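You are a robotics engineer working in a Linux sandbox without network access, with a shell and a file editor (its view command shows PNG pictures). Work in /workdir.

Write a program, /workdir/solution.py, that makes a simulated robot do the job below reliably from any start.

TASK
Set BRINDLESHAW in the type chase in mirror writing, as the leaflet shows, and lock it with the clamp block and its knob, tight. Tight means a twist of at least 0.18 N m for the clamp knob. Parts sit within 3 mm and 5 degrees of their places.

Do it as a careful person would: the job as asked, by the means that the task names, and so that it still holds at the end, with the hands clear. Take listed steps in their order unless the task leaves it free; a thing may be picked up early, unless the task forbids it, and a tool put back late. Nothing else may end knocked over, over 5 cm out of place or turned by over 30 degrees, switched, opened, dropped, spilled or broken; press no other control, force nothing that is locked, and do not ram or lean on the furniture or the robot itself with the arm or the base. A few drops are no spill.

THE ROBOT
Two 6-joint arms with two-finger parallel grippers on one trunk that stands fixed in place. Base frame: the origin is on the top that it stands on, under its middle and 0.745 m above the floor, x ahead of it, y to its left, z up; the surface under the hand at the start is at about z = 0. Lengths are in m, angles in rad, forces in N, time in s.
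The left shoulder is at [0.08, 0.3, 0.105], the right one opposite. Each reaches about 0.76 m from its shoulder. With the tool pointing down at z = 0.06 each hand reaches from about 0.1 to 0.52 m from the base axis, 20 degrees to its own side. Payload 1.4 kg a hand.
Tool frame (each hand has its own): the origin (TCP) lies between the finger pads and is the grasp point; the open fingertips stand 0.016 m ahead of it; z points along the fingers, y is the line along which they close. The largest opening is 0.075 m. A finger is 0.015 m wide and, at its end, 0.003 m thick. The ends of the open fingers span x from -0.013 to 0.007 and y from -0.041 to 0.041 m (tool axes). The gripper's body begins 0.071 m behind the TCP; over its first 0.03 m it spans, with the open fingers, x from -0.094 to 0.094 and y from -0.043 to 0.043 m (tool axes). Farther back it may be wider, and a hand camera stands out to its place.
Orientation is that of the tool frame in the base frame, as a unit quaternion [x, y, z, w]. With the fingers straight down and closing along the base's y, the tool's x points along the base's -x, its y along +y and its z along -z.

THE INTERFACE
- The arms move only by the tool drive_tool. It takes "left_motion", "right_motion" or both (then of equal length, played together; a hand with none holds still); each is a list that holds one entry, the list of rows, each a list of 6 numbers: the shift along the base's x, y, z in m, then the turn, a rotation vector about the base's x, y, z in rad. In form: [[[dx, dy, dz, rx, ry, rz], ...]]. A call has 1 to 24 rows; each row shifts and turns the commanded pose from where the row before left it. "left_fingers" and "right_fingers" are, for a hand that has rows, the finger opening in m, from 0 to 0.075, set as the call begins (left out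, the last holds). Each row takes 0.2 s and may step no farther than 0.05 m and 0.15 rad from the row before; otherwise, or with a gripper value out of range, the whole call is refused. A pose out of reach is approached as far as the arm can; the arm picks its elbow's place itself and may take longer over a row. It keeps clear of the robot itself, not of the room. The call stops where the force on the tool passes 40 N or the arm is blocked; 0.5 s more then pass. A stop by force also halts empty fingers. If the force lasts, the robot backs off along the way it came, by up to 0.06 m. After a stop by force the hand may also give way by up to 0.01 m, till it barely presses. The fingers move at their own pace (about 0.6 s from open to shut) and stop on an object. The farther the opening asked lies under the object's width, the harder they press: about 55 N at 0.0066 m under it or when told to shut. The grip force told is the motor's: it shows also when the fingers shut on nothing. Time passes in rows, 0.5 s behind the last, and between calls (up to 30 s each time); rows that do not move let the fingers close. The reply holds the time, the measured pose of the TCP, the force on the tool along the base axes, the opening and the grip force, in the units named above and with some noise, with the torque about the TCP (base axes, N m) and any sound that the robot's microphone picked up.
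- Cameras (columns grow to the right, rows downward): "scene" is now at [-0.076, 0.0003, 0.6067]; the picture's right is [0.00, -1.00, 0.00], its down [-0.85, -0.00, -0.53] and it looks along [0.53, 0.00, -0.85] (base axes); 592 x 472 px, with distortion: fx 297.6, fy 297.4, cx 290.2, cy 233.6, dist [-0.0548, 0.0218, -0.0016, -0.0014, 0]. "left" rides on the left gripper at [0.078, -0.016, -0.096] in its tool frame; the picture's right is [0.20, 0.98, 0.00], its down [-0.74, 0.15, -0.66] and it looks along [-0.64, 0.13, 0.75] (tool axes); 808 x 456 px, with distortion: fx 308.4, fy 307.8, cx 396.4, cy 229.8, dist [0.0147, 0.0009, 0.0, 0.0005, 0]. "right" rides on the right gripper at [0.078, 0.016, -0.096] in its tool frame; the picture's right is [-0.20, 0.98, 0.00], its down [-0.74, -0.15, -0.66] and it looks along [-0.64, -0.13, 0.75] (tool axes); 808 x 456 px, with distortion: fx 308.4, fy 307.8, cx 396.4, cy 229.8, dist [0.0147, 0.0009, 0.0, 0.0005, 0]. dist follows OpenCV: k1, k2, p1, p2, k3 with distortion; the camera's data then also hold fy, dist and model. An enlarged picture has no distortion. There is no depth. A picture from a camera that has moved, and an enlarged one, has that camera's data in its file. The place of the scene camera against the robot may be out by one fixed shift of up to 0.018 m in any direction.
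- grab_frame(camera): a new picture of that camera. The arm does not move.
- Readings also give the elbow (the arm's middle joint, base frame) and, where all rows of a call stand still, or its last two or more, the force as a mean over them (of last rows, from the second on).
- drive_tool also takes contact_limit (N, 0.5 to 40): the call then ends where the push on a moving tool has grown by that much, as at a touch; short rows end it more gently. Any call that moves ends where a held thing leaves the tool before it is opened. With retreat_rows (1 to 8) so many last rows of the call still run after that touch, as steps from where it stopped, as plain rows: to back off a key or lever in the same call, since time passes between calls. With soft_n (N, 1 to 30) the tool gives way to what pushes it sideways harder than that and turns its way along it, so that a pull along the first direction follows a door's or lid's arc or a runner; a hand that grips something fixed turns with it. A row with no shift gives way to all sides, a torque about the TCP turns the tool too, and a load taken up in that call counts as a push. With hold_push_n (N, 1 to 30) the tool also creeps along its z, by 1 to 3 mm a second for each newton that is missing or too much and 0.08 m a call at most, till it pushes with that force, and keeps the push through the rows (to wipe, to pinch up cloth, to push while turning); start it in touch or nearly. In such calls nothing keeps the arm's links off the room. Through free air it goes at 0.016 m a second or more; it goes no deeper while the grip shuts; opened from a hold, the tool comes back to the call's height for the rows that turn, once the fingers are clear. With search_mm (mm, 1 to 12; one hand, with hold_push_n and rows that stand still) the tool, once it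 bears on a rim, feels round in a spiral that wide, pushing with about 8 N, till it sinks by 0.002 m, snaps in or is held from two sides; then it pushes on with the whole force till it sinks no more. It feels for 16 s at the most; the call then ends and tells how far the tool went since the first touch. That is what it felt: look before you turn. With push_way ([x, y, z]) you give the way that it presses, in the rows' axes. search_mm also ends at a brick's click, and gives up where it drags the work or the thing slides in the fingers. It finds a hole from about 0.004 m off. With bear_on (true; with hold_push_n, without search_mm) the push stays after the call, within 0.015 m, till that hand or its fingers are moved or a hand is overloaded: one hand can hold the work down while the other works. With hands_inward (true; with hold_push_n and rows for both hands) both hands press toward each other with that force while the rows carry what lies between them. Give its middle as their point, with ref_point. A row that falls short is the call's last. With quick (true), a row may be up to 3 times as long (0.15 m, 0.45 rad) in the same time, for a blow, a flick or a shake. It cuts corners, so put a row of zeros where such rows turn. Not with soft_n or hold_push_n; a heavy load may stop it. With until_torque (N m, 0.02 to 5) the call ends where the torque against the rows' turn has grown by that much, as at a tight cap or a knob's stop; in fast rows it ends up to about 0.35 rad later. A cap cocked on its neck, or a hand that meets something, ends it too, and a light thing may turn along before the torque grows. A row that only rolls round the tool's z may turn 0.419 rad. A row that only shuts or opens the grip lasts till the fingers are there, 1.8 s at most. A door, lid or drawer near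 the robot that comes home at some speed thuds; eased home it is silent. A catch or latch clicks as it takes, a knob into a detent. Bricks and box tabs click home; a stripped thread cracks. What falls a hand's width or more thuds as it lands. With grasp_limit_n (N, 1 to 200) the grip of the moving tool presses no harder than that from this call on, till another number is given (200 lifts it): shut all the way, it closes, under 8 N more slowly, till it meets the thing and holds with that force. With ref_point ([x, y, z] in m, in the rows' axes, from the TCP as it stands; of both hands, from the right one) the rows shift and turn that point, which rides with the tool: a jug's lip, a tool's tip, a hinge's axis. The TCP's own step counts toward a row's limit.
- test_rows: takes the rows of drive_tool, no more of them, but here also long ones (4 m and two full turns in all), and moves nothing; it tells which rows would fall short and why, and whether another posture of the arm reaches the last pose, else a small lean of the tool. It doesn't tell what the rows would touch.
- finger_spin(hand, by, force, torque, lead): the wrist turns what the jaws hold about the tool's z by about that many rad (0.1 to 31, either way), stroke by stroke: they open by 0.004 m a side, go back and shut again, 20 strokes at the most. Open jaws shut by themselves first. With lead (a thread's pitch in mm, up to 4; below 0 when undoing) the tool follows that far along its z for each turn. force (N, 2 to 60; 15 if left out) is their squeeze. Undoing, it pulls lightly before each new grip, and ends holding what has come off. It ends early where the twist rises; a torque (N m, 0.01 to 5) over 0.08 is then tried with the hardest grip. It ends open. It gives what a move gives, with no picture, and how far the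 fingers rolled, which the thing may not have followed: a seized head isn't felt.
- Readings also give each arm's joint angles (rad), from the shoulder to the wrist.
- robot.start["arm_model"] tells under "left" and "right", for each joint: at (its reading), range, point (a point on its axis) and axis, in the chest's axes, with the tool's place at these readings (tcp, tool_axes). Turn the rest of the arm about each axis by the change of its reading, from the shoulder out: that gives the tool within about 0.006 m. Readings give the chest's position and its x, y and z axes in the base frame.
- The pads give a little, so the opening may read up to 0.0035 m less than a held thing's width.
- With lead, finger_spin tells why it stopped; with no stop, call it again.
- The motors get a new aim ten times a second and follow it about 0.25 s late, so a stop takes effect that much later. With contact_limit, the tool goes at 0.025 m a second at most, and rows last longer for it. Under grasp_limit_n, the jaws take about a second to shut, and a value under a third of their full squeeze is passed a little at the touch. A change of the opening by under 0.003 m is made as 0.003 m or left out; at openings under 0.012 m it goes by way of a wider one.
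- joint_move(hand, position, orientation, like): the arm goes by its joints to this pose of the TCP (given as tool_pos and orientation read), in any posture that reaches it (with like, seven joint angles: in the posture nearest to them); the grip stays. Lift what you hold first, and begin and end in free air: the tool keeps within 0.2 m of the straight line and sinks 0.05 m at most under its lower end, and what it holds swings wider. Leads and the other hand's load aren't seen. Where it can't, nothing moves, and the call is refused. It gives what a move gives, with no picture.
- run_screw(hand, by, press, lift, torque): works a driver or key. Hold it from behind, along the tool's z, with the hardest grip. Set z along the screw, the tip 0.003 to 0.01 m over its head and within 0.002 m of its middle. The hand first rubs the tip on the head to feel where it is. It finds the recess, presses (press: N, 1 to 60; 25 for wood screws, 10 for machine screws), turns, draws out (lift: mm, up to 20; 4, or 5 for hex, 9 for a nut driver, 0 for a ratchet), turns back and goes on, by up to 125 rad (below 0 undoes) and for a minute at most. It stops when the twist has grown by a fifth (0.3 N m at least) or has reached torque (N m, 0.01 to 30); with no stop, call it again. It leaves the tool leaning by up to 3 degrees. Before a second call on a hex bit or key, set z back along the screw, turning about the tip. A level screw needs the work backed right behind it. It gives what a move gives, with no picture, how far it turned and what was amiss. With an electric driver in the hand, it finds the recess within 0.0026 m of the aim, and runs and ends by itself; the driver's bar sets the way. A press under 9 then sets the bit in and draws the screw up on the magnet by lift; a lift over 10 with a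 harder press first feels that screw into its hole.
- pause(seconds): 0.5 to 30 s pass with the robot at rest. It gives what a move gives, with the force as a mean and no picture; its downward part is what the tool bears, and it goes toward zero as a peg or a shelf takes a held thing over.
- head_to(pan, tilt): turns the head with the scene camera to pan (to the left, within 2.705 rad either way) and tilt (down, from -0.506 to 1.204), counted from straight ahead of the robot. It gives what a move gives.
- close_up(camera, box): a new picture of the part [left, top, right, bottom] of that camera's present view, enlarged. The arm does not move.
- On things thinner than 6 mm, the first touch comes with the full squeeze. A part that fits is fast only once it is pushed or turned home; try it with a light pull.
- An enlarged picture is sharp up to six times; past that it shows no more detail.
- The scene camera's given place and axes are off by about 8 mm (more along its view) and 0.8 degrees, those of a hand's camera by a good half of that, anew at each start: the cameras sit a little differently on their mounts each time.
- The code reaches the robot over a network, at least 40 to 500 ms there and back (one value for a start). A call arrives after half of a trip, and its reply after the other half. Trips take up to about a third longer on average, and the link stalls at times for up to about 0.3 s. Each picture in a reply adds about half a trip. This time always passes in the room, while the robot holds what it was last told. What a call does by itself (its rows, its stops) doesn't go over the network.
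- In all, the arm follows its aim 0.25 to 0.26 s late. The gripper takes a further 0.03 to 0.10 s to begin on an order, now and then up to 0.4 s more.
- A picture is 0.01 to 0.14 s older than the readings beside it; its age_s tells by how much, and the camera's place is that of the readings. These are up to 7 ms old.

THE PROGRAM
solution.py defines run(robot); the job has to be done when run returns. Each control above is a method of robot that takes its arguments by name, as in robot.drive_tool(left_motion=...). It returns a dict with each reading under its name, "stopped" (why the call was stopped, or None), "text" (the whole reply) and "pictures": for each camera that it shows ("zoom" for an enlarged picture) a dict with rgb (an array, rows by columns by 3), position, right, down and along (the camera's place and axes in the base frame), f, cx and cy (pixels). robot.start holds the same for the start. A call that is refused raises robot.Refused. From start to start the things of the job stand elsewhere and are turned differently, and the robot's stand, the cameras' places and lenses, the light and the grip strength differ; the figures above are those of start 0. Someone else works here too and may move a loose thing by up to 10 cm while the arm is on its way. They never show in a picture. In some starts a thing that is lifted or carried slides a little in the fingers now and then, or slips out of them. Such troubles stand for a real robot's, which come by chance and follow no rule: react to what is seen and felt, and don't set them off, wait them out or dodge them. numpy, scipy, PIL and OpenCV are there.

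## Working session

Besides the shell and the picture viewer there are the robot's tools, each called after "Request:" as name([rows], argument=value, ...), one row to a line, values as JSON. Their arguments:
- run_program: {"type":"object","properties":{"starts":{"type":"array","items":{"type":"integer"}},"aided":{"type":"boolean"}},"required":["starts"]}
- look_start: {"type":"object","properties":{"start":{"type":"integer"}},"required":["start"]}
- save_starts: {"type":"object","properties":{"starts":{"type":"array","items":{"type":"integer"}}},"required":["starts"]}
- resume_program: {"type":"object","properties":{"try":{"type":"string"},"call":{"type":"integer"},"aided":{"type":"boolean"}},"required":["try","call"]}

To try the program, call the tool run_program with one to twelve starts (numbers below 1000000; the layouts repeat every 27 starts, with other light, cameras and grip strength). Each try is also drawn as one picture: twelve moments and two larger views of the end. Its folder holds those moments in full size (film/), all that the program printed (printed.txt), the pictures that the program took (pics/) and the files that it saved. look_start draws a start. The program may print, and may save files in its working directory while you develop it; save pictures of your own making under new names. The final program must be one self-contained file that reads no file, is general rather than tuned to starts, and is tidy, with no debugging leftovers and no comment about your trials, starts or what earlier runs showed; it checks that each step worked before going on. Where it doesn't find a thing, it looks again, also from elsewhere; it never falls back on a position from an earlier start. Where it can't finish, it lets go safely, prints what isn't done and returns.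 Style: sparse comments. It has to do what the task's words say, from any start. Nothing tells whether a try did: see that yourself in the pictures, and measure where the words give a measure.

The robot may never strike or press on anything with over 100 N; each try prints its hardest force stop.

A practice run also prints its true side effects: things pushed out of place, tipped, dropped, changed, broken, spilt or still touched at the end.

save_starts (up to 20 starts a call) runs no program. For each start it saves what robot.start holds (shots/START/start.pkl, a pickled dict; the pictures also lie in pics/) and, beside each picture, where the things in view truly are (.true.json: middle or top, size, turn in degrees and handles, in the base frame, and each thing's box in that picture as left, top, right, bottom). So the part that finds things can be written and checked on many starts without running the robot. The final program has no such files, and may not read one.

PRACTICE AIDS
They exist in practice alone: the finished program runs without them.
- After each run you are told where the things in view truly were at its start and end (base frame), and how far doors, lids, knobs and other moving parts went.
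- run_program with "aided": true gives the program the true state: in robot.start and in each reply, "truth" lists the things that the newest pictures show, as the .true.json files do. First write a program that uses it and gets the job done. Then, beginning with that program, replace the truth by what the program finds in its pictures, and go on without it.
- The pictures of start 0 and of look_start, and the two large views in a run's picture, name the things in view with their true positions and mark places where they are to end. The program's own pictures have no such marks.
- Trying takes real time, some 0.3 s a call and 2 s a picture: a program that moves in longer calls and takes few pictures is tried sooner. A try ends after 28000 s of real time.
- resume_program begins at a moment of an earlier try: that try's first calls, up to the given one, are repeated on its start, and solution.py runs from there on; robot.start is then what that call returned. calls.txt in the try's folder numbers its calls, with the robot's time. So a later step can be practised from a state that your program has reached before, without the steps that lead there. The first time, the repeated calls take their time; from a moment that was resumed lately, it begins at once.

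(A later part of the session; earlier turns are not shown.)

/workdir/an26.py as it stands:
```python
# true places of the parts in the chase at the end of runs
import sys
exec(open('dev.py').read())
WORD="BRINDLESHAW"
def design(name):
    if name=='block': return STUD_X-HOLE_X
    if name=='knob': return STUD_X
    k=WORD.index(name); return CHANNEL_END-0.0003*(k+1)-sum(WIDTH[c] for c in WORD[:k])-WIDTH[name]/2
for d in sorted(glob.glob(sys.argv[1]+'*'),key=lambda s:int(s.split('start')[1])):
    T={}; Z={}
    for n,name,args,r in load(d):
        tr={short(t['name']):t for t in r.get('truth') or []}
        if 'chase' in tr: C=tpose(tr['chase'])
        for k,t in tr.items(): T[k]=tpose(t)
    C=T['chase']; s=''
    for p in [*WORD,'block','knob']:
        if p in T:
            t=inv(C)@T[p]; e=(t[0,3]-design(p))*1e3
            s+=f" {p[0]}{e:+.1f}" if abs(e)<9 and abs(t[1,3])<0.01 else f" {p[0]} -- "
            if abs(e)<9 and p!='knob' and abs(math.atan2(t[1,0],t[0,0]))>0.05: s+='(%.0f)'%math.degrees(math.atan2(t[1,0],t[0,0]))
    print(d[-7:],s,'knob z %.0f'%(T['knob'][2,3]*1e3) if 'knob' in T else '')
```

Request:
run_program(starts=[239,221,242,245,230,232,235,237,224,227,217,219], aided=true)

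```text
start 239: the program ran to its end; ended at 1495 s after 891 calls; force stops 0; side effects: none; picture: runs/043_start239/film.png
truly, at the start (base frame, m): type chase middle [0.156, 0.017, 0.02], turned -98.0 degrees; letter r type middle [0.359, 0.261, 0.016], turned -67.0 degrees; letter i type middle [0.28, 0.309, 0.016], turned -67.0 degrees; letter n type middle [0.168, -0.307, 0.016], turned -90.0 degrees; letter d type middle [0.222, -0.307, 0.016], turned -90.0 degrees; letter l type middle [0.222, -0.357, 0.016], turned -90.0 degrees; letter e type middle [0.301, 0.399, 0.016], turned -67.0 degrees; letter s type middle [0.222, -0.257, 0.016], turned -90.0 degrees; letter h type middle [0.34, 0.307, 0.016], turned -67.0 degrees; letter a type middle [0.261, 0.355, 0.016], turned -67.0 degrees; letter w type middle [0.3, 0.263, 0.016], turned -67.0 degrees; clamp block middle [0.4, 0.041, 0.011], turned -68.0 degrees; clamp knob middle [0.29, -0.024, 0.009], turned -10.0 degrees; letter t type middle [0.32, 0.353, 0.016], turned -67.0 degrees; left type tray middle [0.305, 0.319, 0.006], turned -67.0 degrees; right type tray middle [0.195, -0.332, 0.006], turned -90.0 degrees
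truly, at the end (base frame, m): type chase middle [0.156, 0.017, 0.02], turned -98.0 degrees; letter b type middle [0.141, -0.087, 0.024], turned -98.0 degrees; letter r type middle [0.143, -0.073, 0.024], turned -98.0 degrees; letter i type middle [0.145, -0.062, 0.024], turned -98.0 degrees; letter n type middle [0.147, -0.049, 0.024], turned -98.0 degrees; letter d type middle [0.149, -0.033, 0.024], turned -98.0 degrees; letter l type middle [0.151, -0.019, 0.024], turned -98.0 degrees; letter e type middle [0.153, -0.006, 0.024], turned -98.0 degrees; letter s type middle [0.155, 0.008, 0.024], turned -98.0 degrees; letter h type middle [0.157, 0.023, 0.024], turned -98.0 degrees; letter a type middle [0.159, 0.039, 0.024], turned -98.0 degrees; letter w type middle [0.162, 0.058, 0.024], turned -98.0 degrees; clamp block middle [0.168, 0.099, 0.022], turned -98.0 degrees; clamp knob middle [0.17, 0.113, 0.042], turned 89.0 degrees; letter c type middle [0.223, -0.407, 0.016], turned -90.0 degrees; right type tray middle [0.195, -0.332, 0.006], turned -90.0 degrees
BRINDLESHAW is set and the knob is tight.
real seconds 1218 cpu 73 calls 890 troubles at [347, 362, 370, 379, 856]

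start 221: the program ran to its end; ended at 1122 s after 731 calls; force stops 0; side effects: none; picture: runs/043_start221/film.png
truly, at the start (base frame, m): type chase middle [0.169, 0.123, 0.02], turned -134.0 degrees; letter b type middle [0.25, -0.183, 0.016], turned -67.0 degrees; letter r type middle [0.376, 0.343, 0.016], turned -92.0 degrees; letter i type middle [0.325, 0.42, 0.016], turned -92.0 degrees; letter n type middle [0.231, -0.137, 0.016], turned -67.0 degrees; letter d type middle [0.281, -0.116, 0.016], turned -67.0 degrees; letter l type middle [0.3, -0.162, 0.016], turned -67.0 degrees; letter e type middle [0.381, 0.493, 0.016], turned -92.0 degrees; letter s type middle [0.261, -0.07, 0.016], turned -67.0 degrees; letter h type middle [0.378, 0.393, 0.016], turned -92.0 degrees; letter a type middle [0.327, 0.47, 0.016], turned -92.0 degrees; letter w type middle [0.323, 0.37, 0.016], turned -92.0 degrees; clamp block middle [0.343, 0.056, 0.011], turned -63.0 degrees; clamp knob middle [0.173, 0.292, 0.009], turned -5.0 degrees; letter c type middle [0.32, -0.208, 0.016], turned -67.0 degrees; left type tray middle [0.352, 0.419, 0.006], turned -92.0 degrees
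truly, at the end (base frame, m): type chase middle [0.169, 0.124, 0.02], turned -134.0 degrees; letter b type middle [0.096, 0.048, 0.024], turned -134.0 degrees; letter r type middle [0.105, 0.058, 0.024], turned -134.0 degrees; letter i type middle [0.114, 0.067, 0.024], turned -134.0 degrees; letter n type middle [0.123, 0.076, 0.024], turned -134.0 degrees; letter d type middle [0.133, 0.087, 0.024], turned -134.0 degrees; letter l type middle [0.144, 0.097, 0.024], turned -134.0 degrees; letter e type middle [0.152, 0.106, 0.024], turned -134.0 degrees; letter s type middle [0.162, 0.116, 0.024], turned -134.0 degrees; letter h type middle [0.172, 0.127, 0.024], turned -134.0 degrees; letter a type middle [0.184, 0.138, 0.024], turned -134.0 degrees; letter w type middle [0.198, 0.153, 0.024], turned -134.0 degrees; clamp block middle [0.226, 0.182, 0.022], turned -134.0 degrees; clamp knob middle [0.237, 0.193, 0.042], turned -106.0 degrees; left type tray middle [0.352, 0.419, 0.006], turned -92.0 degrees; letter t type middle [0.38, 0.443, 0.016], turned -92.0 degrees
BRINDLESHAW is set and the knob is tight.
real seconds 1031 cpu 53 calls 731 troubles at [652, 665, 678]

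start 242: the program ran to its end; ended at 1365 s after 855 calls; force stops 0; side effects: none; picture: runs/043_start242/film.png
truly, at the start (base frame, m): type chase middle [0.117, -0.126, 0.02], turned -12.0 degrees; letter b type middle [0.238, -0.556, 0.016], turned -62.0 degrees; letter r type middle [0.191, 0.051, 0.016], turned -97.0 degrees; letter i type middle [0.147, 0.132, 0.016], turned -97.0 degrees; letter n type middle [0.214, -0.512, 0.016], turned -62.0 degrees; letter l type middle [0.286, -0.53, 0.016], turned -62.0 degrees; letter e type middle [0.21, 0.2, 0.016], turned -97.0 degrees; letter h type middle [0.198, 0.1, 0.016], turned -97.0 degrees; letter a type middle [0.153, 0.182, 0.016], turned -97.0 degrees; letter w type middle [0.141, 0.082, 0.016], turned -97.0 degrees; clamp block middle [0.268, -0.261, 0.011], turned 52.0 degrees; clamp knob middle [0.386, -0.145, 0.009], turned -9.0 degrees; leaflet middle [0.591, -0.216, 0.133], turned -91.0 degrees; letter t type middle [0.204, 0.15, 0.016], turned -97.0 degrees; right type tray middle [0.25, -0.521, 0.006], turned -62.0 degrees; left type tray middle [0.174, 0.129, 0.006], turned -97.0 degrees
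truly, at the end (base frame, m): type chase middle [0.117, -0.126, 0.02], turned -13.0 degrees; letter b type middle [0.22, -0.149, 0.024], turned -13.0 degrees; letter r type middle [0.206, -0.146, 0.024], turned -13.0 degrees; letter i type middle [0.195, -0.143, 0.024], turned -13.0 degrees; letter n type middle [0.182, -0.14, 0.024], turned -13.0 degrees; letter d type middle [0.167, -0.137, 0.024], turned -13.0 degrees; letter l type middle [0.153, -0.133, 0.024], turned -13.0 degrees; letter e type middle [0.14, -0.131, 0.024], turned -13.0 degrees; letter s type middle [0.127, -0.128, 0.024], turned -13.0 degrees; letter h type middle [0.112, -0.125, 0.024], turned -13.0 degrees; letter a type middle [0.097, -0.121, 0.024], turned -13.0 degrees; letter w type middle [0.077, -0.117, 0.024], turned -13.0 degrees; clamp block middle [0.038, -0.108, 0.022], turned -13.0 degrees; clamp knob middle [0.023, -0.105, 0.042], turned -81.0 degrees; right type tray middle [0.25, -0.521, 0.006], turned -62.0 degrees; letter c type middle [0.31, -0.574, 0.016], turned -62.0 degrees
BRINDLESHAW is set and the knob is tight.
real seconds 1250 cpu 56 calls 855 troubles at []

start 245: the program ran to its end; ended at 1361 s after 864 calls; force stops 0; side effects: none; picture: runs/043_start245/film.png
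truly, at the start (base frame, m): type chase middle [0.326, -0.223, 0.02], turned 61.0 degrees; letter b type middle [0.146, -0.568, 0.016], turned -51.0 degrees; letter r type middle [0.356, -0.018, 0.016], turned -86.0 degrees; letter i type middle [0.297, 0.054, 0.016], turned -86.0 degrees; letter n type middle [0.115, -0.529, 0.016], turned -51.0 degrees; letter d type middle [0.157, -0.495, 0.016], turned -51.0 degrees; letter l type middle [0.188, -0.534, 0.016], turned -51.0 degrees; letter e type middle [0.346, 0.132, 0.016], turned -86.0 degrees; letter s type middle [0.126, -0.456, 0.016], turned -51.0 degrees; letter h type middle [0.352, 0.032, 0.016], turned -86.0 degrees; letter a type middle [0.294, 0.104, 0.016], turned -86.0 degrees; letter w type middle [0.3, 0.004, 0.016], turned -86.0 degrees; clamp block middle [0.139, -0.247, 0.011], turned 60.0 degrees; clamp knob middle [0.326, -0.439, 0.009], turned 116.0 degrees; leaflet middle [0.569, -0.267, 0.133], turned -98.0 degrees; letter t type middle [0.349, 0.082, 0.016], turned -86.0 degrees
truly, at the end (base frame, m): type chase middle [0.326, -0.223, 0.02], turned 61.0 degrees; letter b type middle [0.377, -0.131, 0.024], turned 61.0 degrees; letter r type middle [0.37, -0.143, 0.024], turned 61.0 degrees; letter i type middle [0.364, -0.154, 0.024], turned 61.0 degrees; letter n type middle [0.358, -0.165, 0.024], turned 61.0 degrees; letter d type middle [0.351, -0.179, 0.024], turned 61.0 degrees; letter l type middle [0.344, -0.191, 0.024], turned 61.0 degrees; letter e type middle [0.337, -0.202, 0.024], turned 61.0 degrees; letter s type middle [0.331, -0.214, 0.024], turned 61.0 degrees; letter h type middle [0.324, -0.227, 0.024], turned 61.0 degrees; letter a type middle [0.316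, -0.241, 0.024], turned 61.0 degrees; letter w type middle [0.306, -0.259, 0.024], turned 61.0 degrees; clamp block middle [0.287, -0.295, 0.022], turned 61.0 degrees; clamp knob middle [0.28, -0.308, 0.042], turned 101.0 degrees; right type tray middle [0.152, -0.532, 0.006], turned -51.0 degrees; letter c type middle [0.22, -0.574, 0.016], turned -51.0 degrees
BRINDLESHAW is set and the knob is tight.
real seconds 1185 cpu 67 calls 864 troubles at [630, 808, 820, 834]

start 230: the program ran to its end; ended at 1333 s after 735 calls; force stops 0; side effects: none; picture: runs/043_start230/film.png
truly, at the start (base frame, m): type chase middle [0.188, -0.101, 0.02], turned 163.0 degrees; letter b type middle [0.244, -0.454, 0.016], turned -88.0 degrees; letter r type middle [0.229, 0.03, 0.016], turned -89.0 degrees; letter i type middle [0.173, 0.104, 0.016], turned -89.0 degrees; letter n type middle [0.242, -0.404, 0.016], turned -88.0 degrees; letter d type middle [0.296, -0.403, 0.016], turned -88.0 degrees; letter l type middle [0.298, -0.453, 0.016], turned -88.0 degrees; letter e type middle [0.225, 0.18, 0.016], turned -89.0 degrees; letter s type middle [0.295, -0.353, 0.016], turned -88.0 degrees; letter h type middle [0.227, 0.08, 0.016], turned -89.0 degrees; letter a type middle [0.172, 0.154, 0.016], turned -89.0 degrees; letter w type middle [0.174, 0.054, 0.016], turned -89.0 degrees; clamp block middle [0.408, -0.263, 0.011], turned 85.0 degrees; letter c type middle [0.3, -0.503, 0.016], turned -88.0 degrees; right type tray middle [0.27, -0.429, 0.006], turned -88.0 degrees; letter t type middle [0.226, 0.13, 0.016], turned -89.0 degrees
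truly, at the end (base frame, m): type chase middle [0.188, -0.101, 0.02], turned 163.0 degrees; letter b type middle [0.087, -0.07, 0.024], turned 162.0 degrees; letter r type middle [0.1, -0.074, 0.024], turned 162.0 degrees; letter i type middle [0.112, -0.077, 0.024], turned 162.0 degrees; letter n type middle [0.124, -0.081, 0.024], turned 162.0 degrees; letter d type middle [0.139, -0.085, 0.024], turned 163.0 degrees; letter l type middle [0.152, -0.09, 0.024], turned 163.0 degrees; letter e type middle [0.165, -0.094, 0.024], turned 163.0 degrees; letter s type middle [0.179, -0.098, 0.024], turned 162.0 degrees; letter h type middle [0.193, -0.102, 0.024], turned 162.0 degrees; letter a type middle [0.208, -0.107, 0.024], turned 162.0 degrees; letter w type middle [0.227, -0.113, 0.024], turned 163.0 degrees; clamp block middle [0.266, -0.126, 0.022], turned 163.0 degrees; clamp knob middle [0.28, -0.13, 0.042], turned -153.0 degrees; right type tray middle [0.27, -0.429, 0.006], turned -88.0 degrees; letter c type middle [0.3, -0.503, 0.016], turned -88.0 degrees
BRINDLESHAW is set and the knob is tight.
real seconds 1058 cpu 59 calls 735 troubles at []

start 232: the program ran to its end; ended at 1504 s after 859 calls; force stops 0; side effects: none; picture: runs/043_start232/film.png
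truly, at the start (base frame, m): type chase middle [0.226, -0.178, 0.02], turned -96.0 degrees; letter b type middle [0.117, -0.544, 0.016], turned -75.0 degrees; letter r type middle [0.251, 0.057, 0.016], turned -112.0 degrees; letter i type middle [0.23, 0.147, 0.016], turned -112.0 degrees; letter n type middle [0.103, -0.496, 0.016], turned -75.0 degrees; letter d type middle [0.156, -0.481, 0.016], turned -75.0 degrees; letter l type middle [0.169, -0.53, 0.016], turned -75.0 degrees; letter e type middle [0.308, 0.196, 0.016], turned -112.0 degrees; letter s type middle [0.143, -0.433, 0.016], turned -75.0 degrees; letter h type middle [0.27, 0.103, 0.016], turned -112.0 degrees; letter a type middle [0.248, 0.193, 0.016], turned -112.0 degrees; letter w type middle [0.211, 0.101, 0.016], turned -112.0 degrees; clamp block middle [0.408, -0.015, 0.011], turned 142.0 degrees; clamp knob middle [0.449, -0.453, 0.009], turned -21.0 degrees; leaflet middle [0.56, -0.2, 0.133], turned -89.0 degrees; letter t type middle [0.289, 0.15, 0.016], turned -112.0 degrees
truly, at the end (base frame, m): type chase middle [0.225, -0.178, 0.02], turned -96.0 degrees; letter b type middle [0.214, -0.283, 0.024], turned -96.0 degrees; letter r type middle [0.216, -0.269, 0.024], turned -96.0 degrees; letter i type middle [0.217, -0.257, 0.024], turned -96.0 degrees; letter n type middle [0.218, -0.244, 0.024], turned -96.0 degrees; letter d type middle [0.22, -0.229, 0.024], turned -96.0 degrees; letter l type middle [0.221, -0.215, 0.024], turned -96.0 degrees; letter e type middle [0.223, -0.202, 0.024], turned -96.0 degrees; letter s type middle [0.224, -0.188, 0.024], turned -96.0 degrees; letter h type middle [0.226, -0.174, 0.024], turned -96.0 degrees; letter a type middle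 [0.227, -0.158, 0.024], turned -96.0 degrees; letter w type middle [0.23, -0.138, 0.024], turned -96.0 degrees; clamp block middle [0.234, -0.096, 0.022], turned -96.0 degrees; clamp knob middle [0.236, -0.081, 0.042], turned 119.0 degrees; right type tray middle [0.136, -0.513, 0.006], turned -75.0 degrees; letter c type middle [0.182, -0.578, 0.016], turned -75.0 degrees
BRINDLESHAW is set and the knob is tight.
real seconds 1299 cpu 64 calls 859 troubles at [256, 762, 774, 786, 804]

start 235: the program ran to its end; ended at 892 s after 591 calls; force stops 0; side effects: none; picture: runs/043_start235/film.png
truly, at the start (base frame, m): type chase middle [0.237, -0.241, 0.02], turned -129.0 degrees; letter b type middle [0.177, -0.527, 0.016], turned -115.0 degrees; letter r type middle [0.373, -0.022, 0.016], turned -87.0 degrees; letter i type middle [0.316, 0.051, 0.016], turned -87.0 degrees; letter n type middle [0.198, -0.482, 0.016], turned -115.0 degrees; letter d type middle [0.247, -0.505, 0.016], turned -115.0 degrees; letter l type middle [0.226, -0.55, 0.016], turned -115.0 degrees; letter e type middle [0.367, 0.128, 0.016], turned -87.0 degrees; letter h type middle [0.371, 0.028, 0.016], turned -87.0 degrees; letter a type middle [0.314, 0.101, 0.016], turned -87.0 degrees; letter w type middle [0.318, 0.001, 0.016], turned -87.0 degrees; clamp block middle [0.108, -0.01, 0.011], turned 132.0 degrees; clamp knob middle [0.412, -0.427, 0.009], turned 138.0 degrees; letter t type middle [0.369, 0.078, 0.016], turned -87.0 degrees; leaflet middle [0.575, -0.114, 0.133], turned -93.0 degrees; left type tray middle [0.343, 0.052, 0.006], turned -87.0 degrees
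truly, at the end (base frame, m): type chase middle [0.237, -0.241, 0.02], turned -129.0 degrees; letter b type middle [0.171, -0.324, 0.024], turned -129.0 degrees; letter r type middle [0.18, -0.313, 0.024], turned -129.0 degrees; letter i type middle [0.188, -0.304, 0.024], turned -129.0 degrees; letter n type middle [0.196, -0.294, 0.024], turned -129.0 degrees; letter d type middle [0.206, -0.281, 0.024], turned -129.0 degrees; letter l type middle [0.215, -0.27, 0.024], turned -129.0 degrees; letter e type middle [0.223, -0.26, 0.024], turned -129.0 degrees; letter s type middle [0.231, -0.249, 0.024], turned -129.0 degrees; letter h type middle [0.24, -0.238, 0.024], turned -129.0 degrees; letter a type middle [0.25, -0.225, 0.024], turned -129.0 degrees; letter w type middle [0.262, -0.21, 0.024], turned -129.0 degrees; clamp block middle [0.289, -0.177, 0.022], turned -129.0 degrees; clamp knob middle [0.297, -0.166, 0.042], turned -119.0 degrees; right type tray middle [0.212, -0.516, 0.006], turned -115.0 degrees; letter c type middle [0.204, -0.595, 0.016], turned -115.0 degrees
BRINDLESHAW is set and the knob is tight.
real seconds 825 cpu 48 calls 591 troubles at []

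start 237: the program ran to its end; ended at 1475 s after 928 calls; force stops 0; side effects: none; picture: runs/043_start237/film.png
truly, at the start (base frame, m): type chase middle [0.171, -0.145, 0.02], turned -14.0 degrees; letter b type middle [0.29, -0.398, 0.016], turned -79.0 degrees; letter r type middle [0.225, 0.138, 0.016], turned -92.0 degrees; letter i type middle [0.174, 0.214, 0.016], turned -92.0 degrees; letter n type middle [0.281, -0.348, 0.016], turned -79.0 degrees; letter d type middle [0.334, -0.339, 0.016], turned -79.0 degrees; letter l type middle [0.343, -0.388, 0.016], turned -79.0 degrees; letter e type middle [0.23, 0.288, 0.016], turned -92.0 degrees; letter s type middle [0.325, -0.289, 0.016], turned -79.0 degrees; letter h type middle [0.227, 0.188, 0.016], turned -92.0 degrees; letter a type middle [0.175, 0.264, 0.016], turned -92.0 degrees; letter w type middle [0.172, 0.164, 0.016], turned -92.0 degrees; clamp block middle [0.409, 0.186, 0.011], turned -177.0 degrees; clamp knob middle [0.441, 0.12, 0.009], turned 161.0 degrees; right type tray middle [0.312, -0.368, 0.006], turned -79.0 degrees; letter c type middle [0.352, -0.437, 0.016], turned -79.0 degrees
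truly, at the end (base frame, m): type chase middle [0.171, -0.145, 0.02], turned -14.0 degrees; letter b type middle [0.274, -0.17, 0.024], turned -14.0 degrees; letter r type middle [0.26, -0.167, 0.024], turned -14.0 degrees; letter i type middle [0.249, -0.164, 0.024], turned -14.0 degrees; letter n type middle [0.236, -0.161, 0.024], turned -14.0 degrees; letter d type middle [0.221, -0.157, 0.024], turned -14.0 degrees; letter l type middle [0.208, -0.154, 0.024], turned -14.0 degrees; letter e type middle [0.195, -0.151, 0.024], turned -14.0 degrees; letter s type middle [0.182, -0.148, 0.024], turned -14.0 degrees; letter h type middle [0.167, -0.144, 0.024], turned -14.0 degrees; letter a type middle [0.152, -0.14, 0.024], turned -14.0 degrees; letter w type middle [0.133, -0.136, 0.024], turned -14.0 degrees; clamp block middle [0.092, -0.125, 0.022], turned -14.0 degrees; clamp knob middle [0.077, -0.122, 0.042], turned 88.0 degrees; right type tray middle [0.312, -0.368, 0.006], turned -79.0 degrees; letter c type middle [0.352, -0.437, 0.016], turned -79.0 degrees
BRINDLESHAW is set and the knob is tight.
real seconds 1303 cpu 64 calls 928 troubles at []

start 224: the program ran to its end; ended at 1165 s after 708 calls; force stops 0; side effects: none; picture: runs/043_start224/film.png
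truly, at the start (base frame, m): type chase middle [0.182, -0.065, 0.02], turned -114.0 degrees; letter b type middle [0.26, -0.353, 0.016], turned -113.0 degrees; letter r type middle [0.267, 0.18, 0.016], turned -107.0 degrees; letter i type middle [0.237, 0.268, 0.016], turned -107.0 degrees; letter n type middle [0.28, -0.307, 0.016], turned -113.0 degrees; letter d type middle [0.329, -0.328, 0.016], turned -113.0 degrees; letter l type middle [0.31, -0.374, 0.016], turned -113.0 degrees; letter e type middle [0.311, 0.324, 0.016], turned -107.0 degrees; letter s type middle [0.349, -0.282, 0.016], turned -113.0 degrees; letter h type middle [0.281, 0.228, 0.016], turned -107.0 degrees; letter a type middle [0.252, 0.316, 0.016], turned -107.0 degrees; letter w type middle [0.222, 0.22, 0.016], turned -107.0 degrees; clamp block middle [0.438, -0.122, 0.011], turned 42.0 degrees; clamp knob middle [0.31, -0.03, 0.009], turned 25.0 degrees; letter t type middle [0.296, 0.276, 0.016], turned -107.0 degrees; right type tray middle [0.295, -0.341, 0.006], turned -113.0 degrees
truly, at the end (base frame, m): type chase middle [0.182, -0.065, 0.02], turned -114.0 degrees; letter b type middle [0.138, -0.161, 0.024], turned -114.0 degrees; letter r type middle [0.144, -0.149, 0.024], turned -114.0 degrees; letter i type middle [0.149, -0.138, 0.024], turned -114.0 degrees; letter n type middle [0.154, -0.126, 0.024], turned -114.0 degrees; letter d type middle [0.161, -0.112, 0.024], turned -114.0 degrees; letter l type middle [0.166, -0.099, 0.024], turned -114.0 degrees; letter e type middle [0.172, -0.087, 0.024], turned -114.0 degrees; letter s type middle [0.177, -0.075, 0.024], turned -114.0 degrees; letter h type middle [0.183, -0.061, 0.024], turned -114.0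 degrees; letter a type middle [0.19, -0.047, 0.024], turned -114.0 degrees; letter w type middle [0.198, -0.029, 0.024], turned -115.0 degrees; clamp block middle [0.216, 0.01, 0.022], turned -114.0 degrees; clamp knob middle [0.222, 0.023, 0.042], turned 83.0 degrees; letter c type middle [0.291, -0.42, 0.016], turned -113.0 degrees; right type tray middle [0.295, -0.341, 0.006], turned -113.0 degrees
BRINDLESHAW is set and the knob is tight.
real seconds 1044 cpu 54 calls 708 troubles at [351]

start 227: the program ran to its end; ended at 1404 s after 804 calls; force stops 0; side effects: none; picture: runs/043_start227/film.png
truly, at the start (base frame, m): type chase middle [0.217, -0.189, 0.02], turned 96.0 degrees; letter b type middle [0.126, -0.559, 0.016], turned -85.0 degrees; letter r type middle [0.329, 0.051, 0.016], turned -75.0 degrees; letter i type middle [0.258, 0.11, 0.016], turned -75.0 degrees; letter n type middle [0.122, -0.509, 0.016], turned -85.0 degrees; letter d type middle [0.176, -0.504, 0.016], turned -85.0 degrees; letter l type middle [0.18, -0.554, 0.016], turned -85.0 degrees; letter e type middle [0.291, 0.196, 0.016], turned -75.0 degrees; letter s type middle [0.171, -0.454, 0.016], turned -85.0 degrees; letter h type middle [0.317, 0.099, 0.016], turned -75.0 degrees; letter a type middle [0.245, 0.158, 0.016], turned -75.0 degrees; letter w type middle [0.271, 0.061, 0.016], turned -75.0 degrees; clamp block middle [0.355, -0.231, 0.011], turned -93.0 degrees; clamp knob middle [0.403, -0.417, 0.009], turned -30.0 degrees; letter t type middle [0.304, 0.148, 0.016], turned -75.0 degrees; leaflet middle [0.586, -0.171, 0.133], turned -93.0 degrees
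truly, at the end (base frame, m): type chase middle [0.217, -0.189, 0.02], turned 96.0 degrees; letter b type middle [0.206, -0.083, 0.024], turned 96.0 degrees; letter r type middle [0.208, -0.098, 0.024], turned 96.0 degrees; letter i type middle [0.209, -0.11, 0.024], turned 96.0 degrees; letter n type middle [0.211, -0.122, 0.024], turned 96.0 degrees; letter d type middle [0.212, -0.138, 0.024], turned 96.0 degrees; letter l type middle [0.213, -0.152, 0.024], turned 96.0 degrees; letter e type middle [0.214, -0.165, 0.024], turned 95.0 degrees; letter s type middle [0.216, -0.178, 0.024], turned 95.0 degrees; letter h type middle [0.217, -0.193, 0.024], turned 96.0 degrees; letter a type middle [0.218, -0.209, 0.024], turned 95.0 degrees; letter w type middle [0.22, -0.229, 0.024], turned 96.0 degrees; clamp block middle [0.224, -0.271, 0.022], turned 96.0 degrees; clamp knob middle [0.226, -0.285, 0.042], turned 154.0 degrees; right type tray middle [0.151, -0.531, 0.006], turned -85.0 degrees; letter c type middle [0.185, -0.604, 0.016], turned -85.0 degrees
BRINDLESHAW is set and the knob is tight.
real seconds 1180 cpu 53 calls 804 troubles at []

start 217: the program ran to its end; ended at 1018 s after 665 calls; force stops 0; side effects: none; picture: runs/043_start217/film.png
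truly, at the start (base frame, m): type chase middle [0.231, -0.091, 0.02], turned 1.0 degrees; letter b type middle [0.206, -0.336, 0.016], turned -99.0 degrees; letter r type middle [0.361, 0.171, 0.016], turned -70.0 degrees; letter i type middle [0.285, 0.223, 0.016], turned -70.0 degrees; letter n type middle [0.214, -0.287, 0.016], turned -99.0 degrees; letter d type middle [0.267, -0.295, 0.016], turned -99.0 degrees; letter l type middle [0.26, -0.344, 0.016], turned -99.0 degrees; letter e type middle [0.31, 0.312, 0.016], turned -70.0 degrees; letter s type middle [0.275, -0.246, 0.016], turned -99.0 degrees; letter h type middle [0.344, 0.218, 0.016], turned -70.0 degrees; letter a type middle [0.268, 0.27, 0.016], turned -70.0 degrees; letter w type middle [0.302, 0.176, 0.016], turned -70.0 degrees; clamp block middle [0.132, 0.071, 0.011], turned 114.0 degrees; clamp knob middle [0.317, 0.02, 0.009], turned -156.0 degrees; letter t type middle [0.327, 0.265, 0.016], turned -70.0 degrees; left type tray middle [0.31, 0.232, 0.006], turned -70.0 degrees
truly, at the end (base frame, m): type chase middle [0.231, -0.091, 0.02], turned 1.0 degrees; letter b type middle [0.337, -0.089, 0.024], turned 3.0 degrees; letter r type middle [0.323, -0.089, 0.024], turned 3.0 degrees; letter i type middle [0.311, -0.089, 0.024], turned 3.0 degrees; letter n type middle [0.298, -0.09, 0.024], turned 3.0 degrees; letter d type middle [0.282, -0.09, 0.024], turned 3.0 degrees; letter l type middle [0.267, -0.09, 0.024], turned 2.0 degrees; letter e type middle [0.254, -0.091, 0.024], turned 2.0 degrees; letter s type middle [0.24, -0.091, 0.024], turned 2.0 degrees; letter h type middle [0.225, -0.091, 0.024], turned 0.0 degrees; letter a type middle [0.209, -0.091, 0.024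], turned 0.0 degrees; letter w type middle [0.19, -0.092, 0.024], turned 1.0 degrees; clamp block middle [0.149, -0.093, 0.022], turned 1.0 degrees; clamp knob middle [0.134, -0.093, 0.042], turned 128.0 degrees; letter c type middle [0.252, -0.394, 0.016], turned -99.0 degrees; right type tray middle [0.237, -0.316, 0.006], turned -99.0 degrees
BRINDLESHAW is set and the knob is tight.
real seconds 906 cpu 47 calls 665 troubles at [494, 501]

start 219: the program ran to its end; ended at 1195 s after 654 calls; force stops 0; side effects: none; picture: runs/043_start219/film.png
truly, at the start (base frame, m): type chase middle [0.226, -0.002, 0.02], turned 34.0 degrees; letter b type middle [0.263, -0.308, 0.016], turned -82.0 degrees; letter r type middle [0.408, 0.223, 0.016], turned -91.0 degrees; letter i type middle [0.355, 0.299, 0.016], turned -91.0 degrees; letter n type middle [0.256, -0.259, 0.016], turned -82.0 degrees; letter d type middle [0.31, -0.251, 0.016], turned -82.0 degrees; letter l type middle [0.317, -0.301, 0.016], turned -82.0 degrees; letter e type middle [0.411, 0.373, 0.016], turned -91.0 degrees; letter s type middle [0.303, -0.202, 0.016], turned -82.0 degrees; letter h type middle [0.409, 0.273, 0.016], turned -91.0 degrees; letter a type middle [0.356, 0.349, 0.016], turned -91.0 degrees; letter w type middle [0.355, 0.249, 0.016], turned -91.0 degrees; clamp block middle [0.413, -0.1, 0.011], turned -58.0 degrees; clamp knob middle [-0.005, -0.146, 0.009], turned 95.0 degrees; letter t type middle [0.41, 0.323, 0.016], turned -91.0 degrees; left type tray middle [0.382, 0.299, 0.006], turned -91.0 degrees
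truly, at the end (base frame, m): type chase middle [0.226, -0.002, 0.02], turned 34.0 degrees; letter b type middle [0.314, 0.057, 0.024], turned 34.0 degrees; letter r type middle [0.302, 0.05, 0.024], turned 34.0 degrees; letter i type middle [0.292, 0.043, 0.024], turned 34.0 degrees; letter n type middle [0.281, 0.036, 0.024], turned 33.0 degrees; letter d type middle [0.268, 0.027, 0.024], turned 33.0 degrees; letter l type middle [0.256, 0.019, 0.024], turned 34.0 degrees; letter e type middle [0.246, 0.011, 0.024], turned 34.0 degrees; letter s type middle [0.234, 0.004, 0.024], turned 34.0 degrees; letter h type middle [0.222, -0.004, 0.024], turned 34.0 degrees; letter a type middle [0.208, -0.013, 0.024], turned 34.0 degrees; letter w type middle [0.192, -0.024, 0.024], turned 34.0 degrees; clamp block middle [0.157, -0.047, 0.022], turned 34.0 degrees; clamp knob middle [0.145, -0.055, 0.042], turned -56.0 degrees; letter c type middle [0.324, -0.35, 0.016], turned -82.0 degrees; right type tray middle [0.287, -0.28, 0.006], turned -82.0 degrees
BRINDLESHAW is set and the knob is tight.
real seconds 1003 cpu 50 calls 654 troubles at []
```

```bash
cd /workdir; for d in runs/043_start*; do echo $d; grep -E "TROUBLE|LIMIT|WRONG|OVERRULED" $d/notes.txt | cut -c1-170; done; python3 an26.py runs/043_
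```

```text
runs/043_start217
494 TROUBLE Trouble('block is not under the hand')
501 TROUBLE Trouble('block lies elsewhere')
runs/043_start219
runs/043_start221
652 TROUBLE Stopped('stopped in row 22 (left hand): the held thing left the tool; the commanded pose is now the measured one')
665 TROUBLE Stopped('stopped in row 22 (left hand): the held thing left the tool; the commanded pose is now the measured one')
678 TROUBLE Stopped('stopped in row 23 (left hand): the held thing left the tool; the commanded pose is now the measured one')
runs/043_start224
351 TROUBLE Trouble('H cannot be set from here')
runs/043_start227
runs/043_start230
runs/043_start232
256 TROUBLE Stopped('stopped in row 6 (right hand): the held thing left the tool; the commanded pose is now the measured one')
762 TROUBLE Stopped('stopped in row 14 (right hand): the held thing left the tool; the commanded pose is now the measured one')
774 TROUBLE Stopped('stopped in row 14 (right hand): the held thing left the tool; the commanded pose is now the measured one')
786 TROUBLE Stopped('stopped in row 14 (right hand): the held thing left the tool; the commanded pose is now the measured one')
804 TROUBLE Stopped('stopped in row 17 (right hand): the held thing left the tool; the commanded pose is now the measured one')
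runs/043_start235
runs/043_start237
runs/043_start239
347 LIMIT [  238.8  -588.6  2374.2  1357.7  1585.1 -1166.3] 0.010855971342035647
347 TROUBLE Stopped('out of reach')
362 LIMIT [  584.5  -487.3  2499.4  1271.8  1719.1 -1015.5] 0.005183807703208193
362 TROUBLE Stopped('out of reach')
370 LIMIT [   61.2  -666.7  2476.1  1315.1  1392.9 -1536.5] 0.0022118034876195975
370 TROUBLE Stopped('out of reach')
379 LIMIT [-708.8 -388.8 2458.6 1284.4 1363.2  819.7] 0.0022735810282920182
379 TROUBLE Stopped('out of reach')
856 TROUBLE Stopped('stopped in row 17 (left hand): the held thing left the tool; the commanded pose is now the measured one')
runs/043_start242
runs/043_start245
630 LIMIT [1343.0  752.8 1157.9  704.5 1153.3 -610.5] 0.0010285776424533207
630 TROUBLE Stopped('out of reach')
808 TROUBLE Stopped('stopped in row 13 (right hand): the held thing left the tool; the commanded pose is now the measured one')
820 TROUBLE Stopped('stopped in row 18 (right hand): the held thing left the tool; the commanded pose is now the measured one')
834 TROUBLE Stopped('stopped in row 16 (right hand): the held thing left the tool; the commanded pose is now the measured one')
tart217  B-0.3 R+0.1 I+0.4 N+0.4 D+0.2 L-0.5 E-0.2 S-0.2 H-0.3 A+0.2 W+0.8 b+0.4 k+0.5 knob z 33
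tart219  B-0.3 R+0.2 I+0.3 N+0.2 D+0.3 L+0.1 E+0.6 S+0.8 H+1.2 A+1.2 W+1.3 b+0.1 k+0.7 knob z 33
tart221  B-0.9 R+0.0 I-0.4 N-0.1 D+0.9 L+0.3 E+1.5 S+1.4 H+1.4 A+1.7 W+0.8 b+1.1 k+0.6 knob z 33
tart224  B-0.7 R+0.3 I+0.5 N+0.5 D+0.7 L+1.1 E+0.9 S+1.9 H+1.6 A+2.5 W+2.4 b+0.1 k+0.8 knob z 33
tart227  B+0.3 R-0.5 I-0.2 N+0.6 D+0.5 L+0.7 E+1.0 S+1.8 H+1.7 A+2.2 W+1.7 b+0.2 k+1.1 knob z 33
tart230  B-0.6 R+0.1 I+0.1 N+0.4 D+0.8 L+1.2 E+0.8 S+0.3 H+0.6 A+1.3 W+1.0 b+0.5 k+1.0 knob z 33
tart232  B-0.7 R-0.5 I-0.2 N-0.2 D+0.5 L+0.7 E+0.9 S+0.8 H+1.6 A+2.1 W+1.5 b-0.0 k-0.1 knob z 33
tart235  B-0.2 R-0.1 I+0.2 N+0.4 D-0.2 L-0.1 E+0.4 S+0.8 H+1.5 A+1.6 W+2.0 b-0.0 k+1.5 knob z 33
tart237  B-0.3 R-0.2 I+0.7 N+0.3 D+0.6 L+1.6 E+1.5 S+2.2 H+1.6 A+2.6 W+2.7 b+1.0 k+0.7 knob z 33
tart239  B-1.2 R-1.0 I+0.1 N-0.0 D-0.3 L-0.1 E-0.0 S-0.2 H-0.4 A+0.0 W+0.3 b-0.4 k+0.5 knob z 33
tart242  B-0.7 R-0.7 I+0.2 N-0.1 D+0.4 L+0.2 E+0.3 S+1.0 H+0.6 A+1.6 W+0.8 b+1.4 k+1.2 knob z 33
tart245  B-1.1 R-0.6 I-0.8 N-0.4 D-0.2 L+0.2 E+0.5 S+1.1 H+1.2 A+1.6 W+0.6 b+0.6 k+0.9 knob z 33
```

```bash
cd /workdir && cat an26.py; grep -nE "^(WIDTH|CHANNEL_END|STUD_X|HOLE_X|BLOCK|CHASE_END|DEPTH|WALL_IN|FLOOR)|CHANNEL_END|STUD_X" src/models.py | head -20; for r in 040 041 042; do python3 an26.py runs/${r}_; done
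```

```text
# true places of the parts in the chase at the end of runs
import sys
exec(open('dev.py').read())
WORD="BRINDLESHAW"
def design(name):
    if name=='block': return STUD_X-HOLE_X
    if name=='knob': return STUD_X
    k=WORD.index(name); return CHANNEL_END-0.0003*(k+1)-sum(WIDTH[c] for c in WORD[:k])-WIDTH[name]/2
for d in sorted(glob.glob(sys.argv[1]+'*'),key=lambda s:int(s.split('start')[1])):
    T={}; Z={}
    for n,name,args,r in load(d):
        tr={short(t['name']):t for t in r.get('truth') or []}
        if 'chase' in tr: C=tpose(tr['chase'])
        for k,t in tr.items(): T[k]=tpose(t)
    C=T['chase']; s=''
    for p in [*WORD,'block','knob']:
        if p in T:
            t=inv(C)@T[p]; e=(t[0,3]-design(p))*1e3
            s+=f" {p[0]}{e:+.1f}" if abs(e)<9 and abs(t[1,3])<0.01 else f" {p[0]} -- "
            if abs(e)<9 and p!='knob' and abs(math.atan2(t[1,0],t[0,0]))>0.05: s+='(%.0f)'%math.degrees(math.atan2(t[1,0],t[0,0]))
    print(d[-7:],s,'knob z %.0f'%(T['knob'][2,3]*1e3) if 'knob' in T else '')
4:DEPTH, SHOULDER, FACE = 21.0 * MM, 21.2 * MM, 23.6 * MM
5:WIDTH = {c: w * MM for c, w in dict(B=13.7, R=14.4, I=9.6, N=15.8, D=15.3, L=12.7, E=13.2, S=14.2, H=15.0,
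28:CHASE_END, CHASE_SIDE, FLOOR = 124.5 * MM, 34.9 * MM, 12.4 * MM
29:WALL_TOP, WALL_OUT, WALL_IN, BEVEL, CHANNEL_END = 22.4 * MM, 23.07 * MM, 10.95 * MM, 1.2 * MM, 113.42 * MM
30:STUD_X, STUD_TOP, STUD_R = -97.5 * MM, 39.75 * MM, 3.0 * MM
31:BLOCK, HOLE_X, HOLE_R = np.array([60.0, 21.0, 20.7]) * MM, -15.05 * MM, 3.65 * MM
32:BLOCK_SIDE = tuple((x * MM, z * MM) for x, z in ((-30, 0), (-30, 20.7), (30, 20.7), (30, 8.7), (26, 0)))
235:    return np.vstack([post_edges(STUD_X, STUD_R * 0.95, low + MM, STUD_TOP - MM, eye, 1.5 * MM),
236:                      loop(ring(STUD_X, 2 * MM, 10), STUD_TOP, 1, ANY)])
247:            rim(CHANNEL_END + BEVEL, WALL_IN + BEVEL, WALL_TOP, ANY, True),
248:            rim(CHANNEL_END, WALL_IN, WALL_TOP - BEVEL, DARKER, True))
tart141  B-0.5 R-0.3 I-0.2 N+0.6 D+0.0 L-0.1 E-0.4 S-0.0 H+0.7 A+0.6 W+1.6 b+1.4 k+0.7 knob z 33
tart149  B-0.3 R+0.1 I+0.1 N+0.4 D+0.5 L+0.2 E+0.8 S+1.2 H+1.6 A+1.4 W+1.9 b+0.9 k+1.0 knob z 33
tart157  B-0.9 R-0.6 I-0.3 N-0.3 D+0.4 L+0.7 E+0.9 S+0.8 H+0.7 A+1.2 W+1.7 b-0.8 k+0.2 knob z 33
tart161  B-0.8 R+0.3 I-0.1 N+0.6 D-0.1 L-0.1 E+0.5 S+1.2 H+0.6 A+1.6 W+1.8 b+1.0 k+0.5 knob z 34
tart162  B-0.8 R-0.7 I-0.1 N+0.6 D+0.9 L+0.6 E+0.5 S+1.2 H+1.6 A+0.7 W+0.6 b-0.0 k+0.5 knob z 33
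tart167  B-0.9 R-0.7 I-0.4 N+0.6 D+0.9 L+1.0 E+0.8 S+0.7 H+1.4 A+1.7 W+1.5 b+1.1 k+0.6 knob z 33
tart181  B-0.9 R-0.1 I+0.2 N-0.4 D+0.5 L-0.1 E+0.4 S+0.8 H+1.5 A+1.6 W+1.3 b+1.4 k+1.5 knob z 33
tart185  B-1.3 R-1.1 I+0.1 N-0.0 D-0.3 L+0.9 E+1.0 S+0.8 H+0.6 A+1.0 W+1.3 b-0.3 k+0.5 knob z 33
tart191  B-0.2 R-0.6 I+0.0 N+0.1 D+0.7 L+0.2 E+1.0 S+1.1 H+1.2 A+1.6 W+1.5 b+0.6 k+0.9 knob z 33
tart194  B-0.9 R-0.0 I-0.4 N+0.6 D+0.8 L+1.0 E+1.5 S+2.1 H+2.1 A+1.7 W+0.7 b+0.4 k+0.6 knob z 33
_start0  B --  R --  I --  N --  D --  L --  E --  S --  H --  A --  W --  b --  k --  knob z 0
tart140  B-0.9 R-0.7 I-0.4 N-0.2 D+0.2 L-0.4 E-0.6 S-0.0 H+0.7 A+0.3 W+0.7 b+0.4 k-0.1 knob z 33
tart161  B-0.7 R-0.7 I+0.2 N+0.1 D+0.4 L+0.4 E+1.3 S+1.0 H+1.6 A+1.8 W+2.0 b-0.5 k+1.2 knob z 33
tart185  B-0.3 R-0.1 I+0.1 N-0.0 D+0.7 L+0.9 E+1.0 S+1.8 H+1.6 A+2.0 W+1.3 b+0.7 k+1.5 knob z 33
tart188  B-0.7 R-0.7 I+0.2 N-0.1 D+0.4 L-0.6 E-0.7 S-0.0 H+0.6 A+0.6 W+0.8 b+0.5 k+0.2 knob z 33
tart195  B-0.5 R-0.3 I-0.2 N-0.2 D+0.0 L-0.1 E+0.4 S-0.0 H+1.3 A+1.4 W+1.0 b+0.0 k+0.1 knob z 33
tart203  B-0.3 R+0.4 I+0.1 N+0.4 D+0.5 L+1.2 E+1.1 S+1.2 H+1.6 A+1.3 W+1.9 b+0.8 k+1.0 knob z 33
tart208  B-0.9 R-0.1 I+0.2 N+0.4 D+1.2 L+1.3 E+1.8 S+1.6 H+1.5 A+2.4 W+1.2 b-0.0 k+0.8 knob z 33
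tart211  B-0.9 R-0.6 I-0.3 N-0.3 D-0.6 L-0.3 E-0.1 S+0.8 H+0.7 A+1.1 W+0.7 b+0.2 k+0.2 knob z 33
tart212  B-0.3 R+0.0 I+0.1 N+1.0 D+0.7 L+0.9 E+1.0 S+1.0 H+0.6 A+1.0 W+1.5 b+0.7 k+1.6 knob z 33
tart216  B-1.0 R-1.0 I-0.3 N-0.4 D-0.3 L-0.6 E+0.3 S-0.0 H+0.3 A+0.4 W+0.3 b-0.3 k+0.2 knob z 33
tart218  B-1.1 R-0.6 I-0.8 N-0.4 D-0.2 L+0.2 E+0.5 S+1.1 H+1.2 A+0.8 W+1.1 b+0.1 k+0.4 knob z 33
tart221  B-0.9 R+0.0 I+0.3 N+0.6 D+0.9 L+1.0 E+1.5 S+1.4 H+2.2 A+2.4 W+0.8 b+1.1 k+0.6 knob z 33
```

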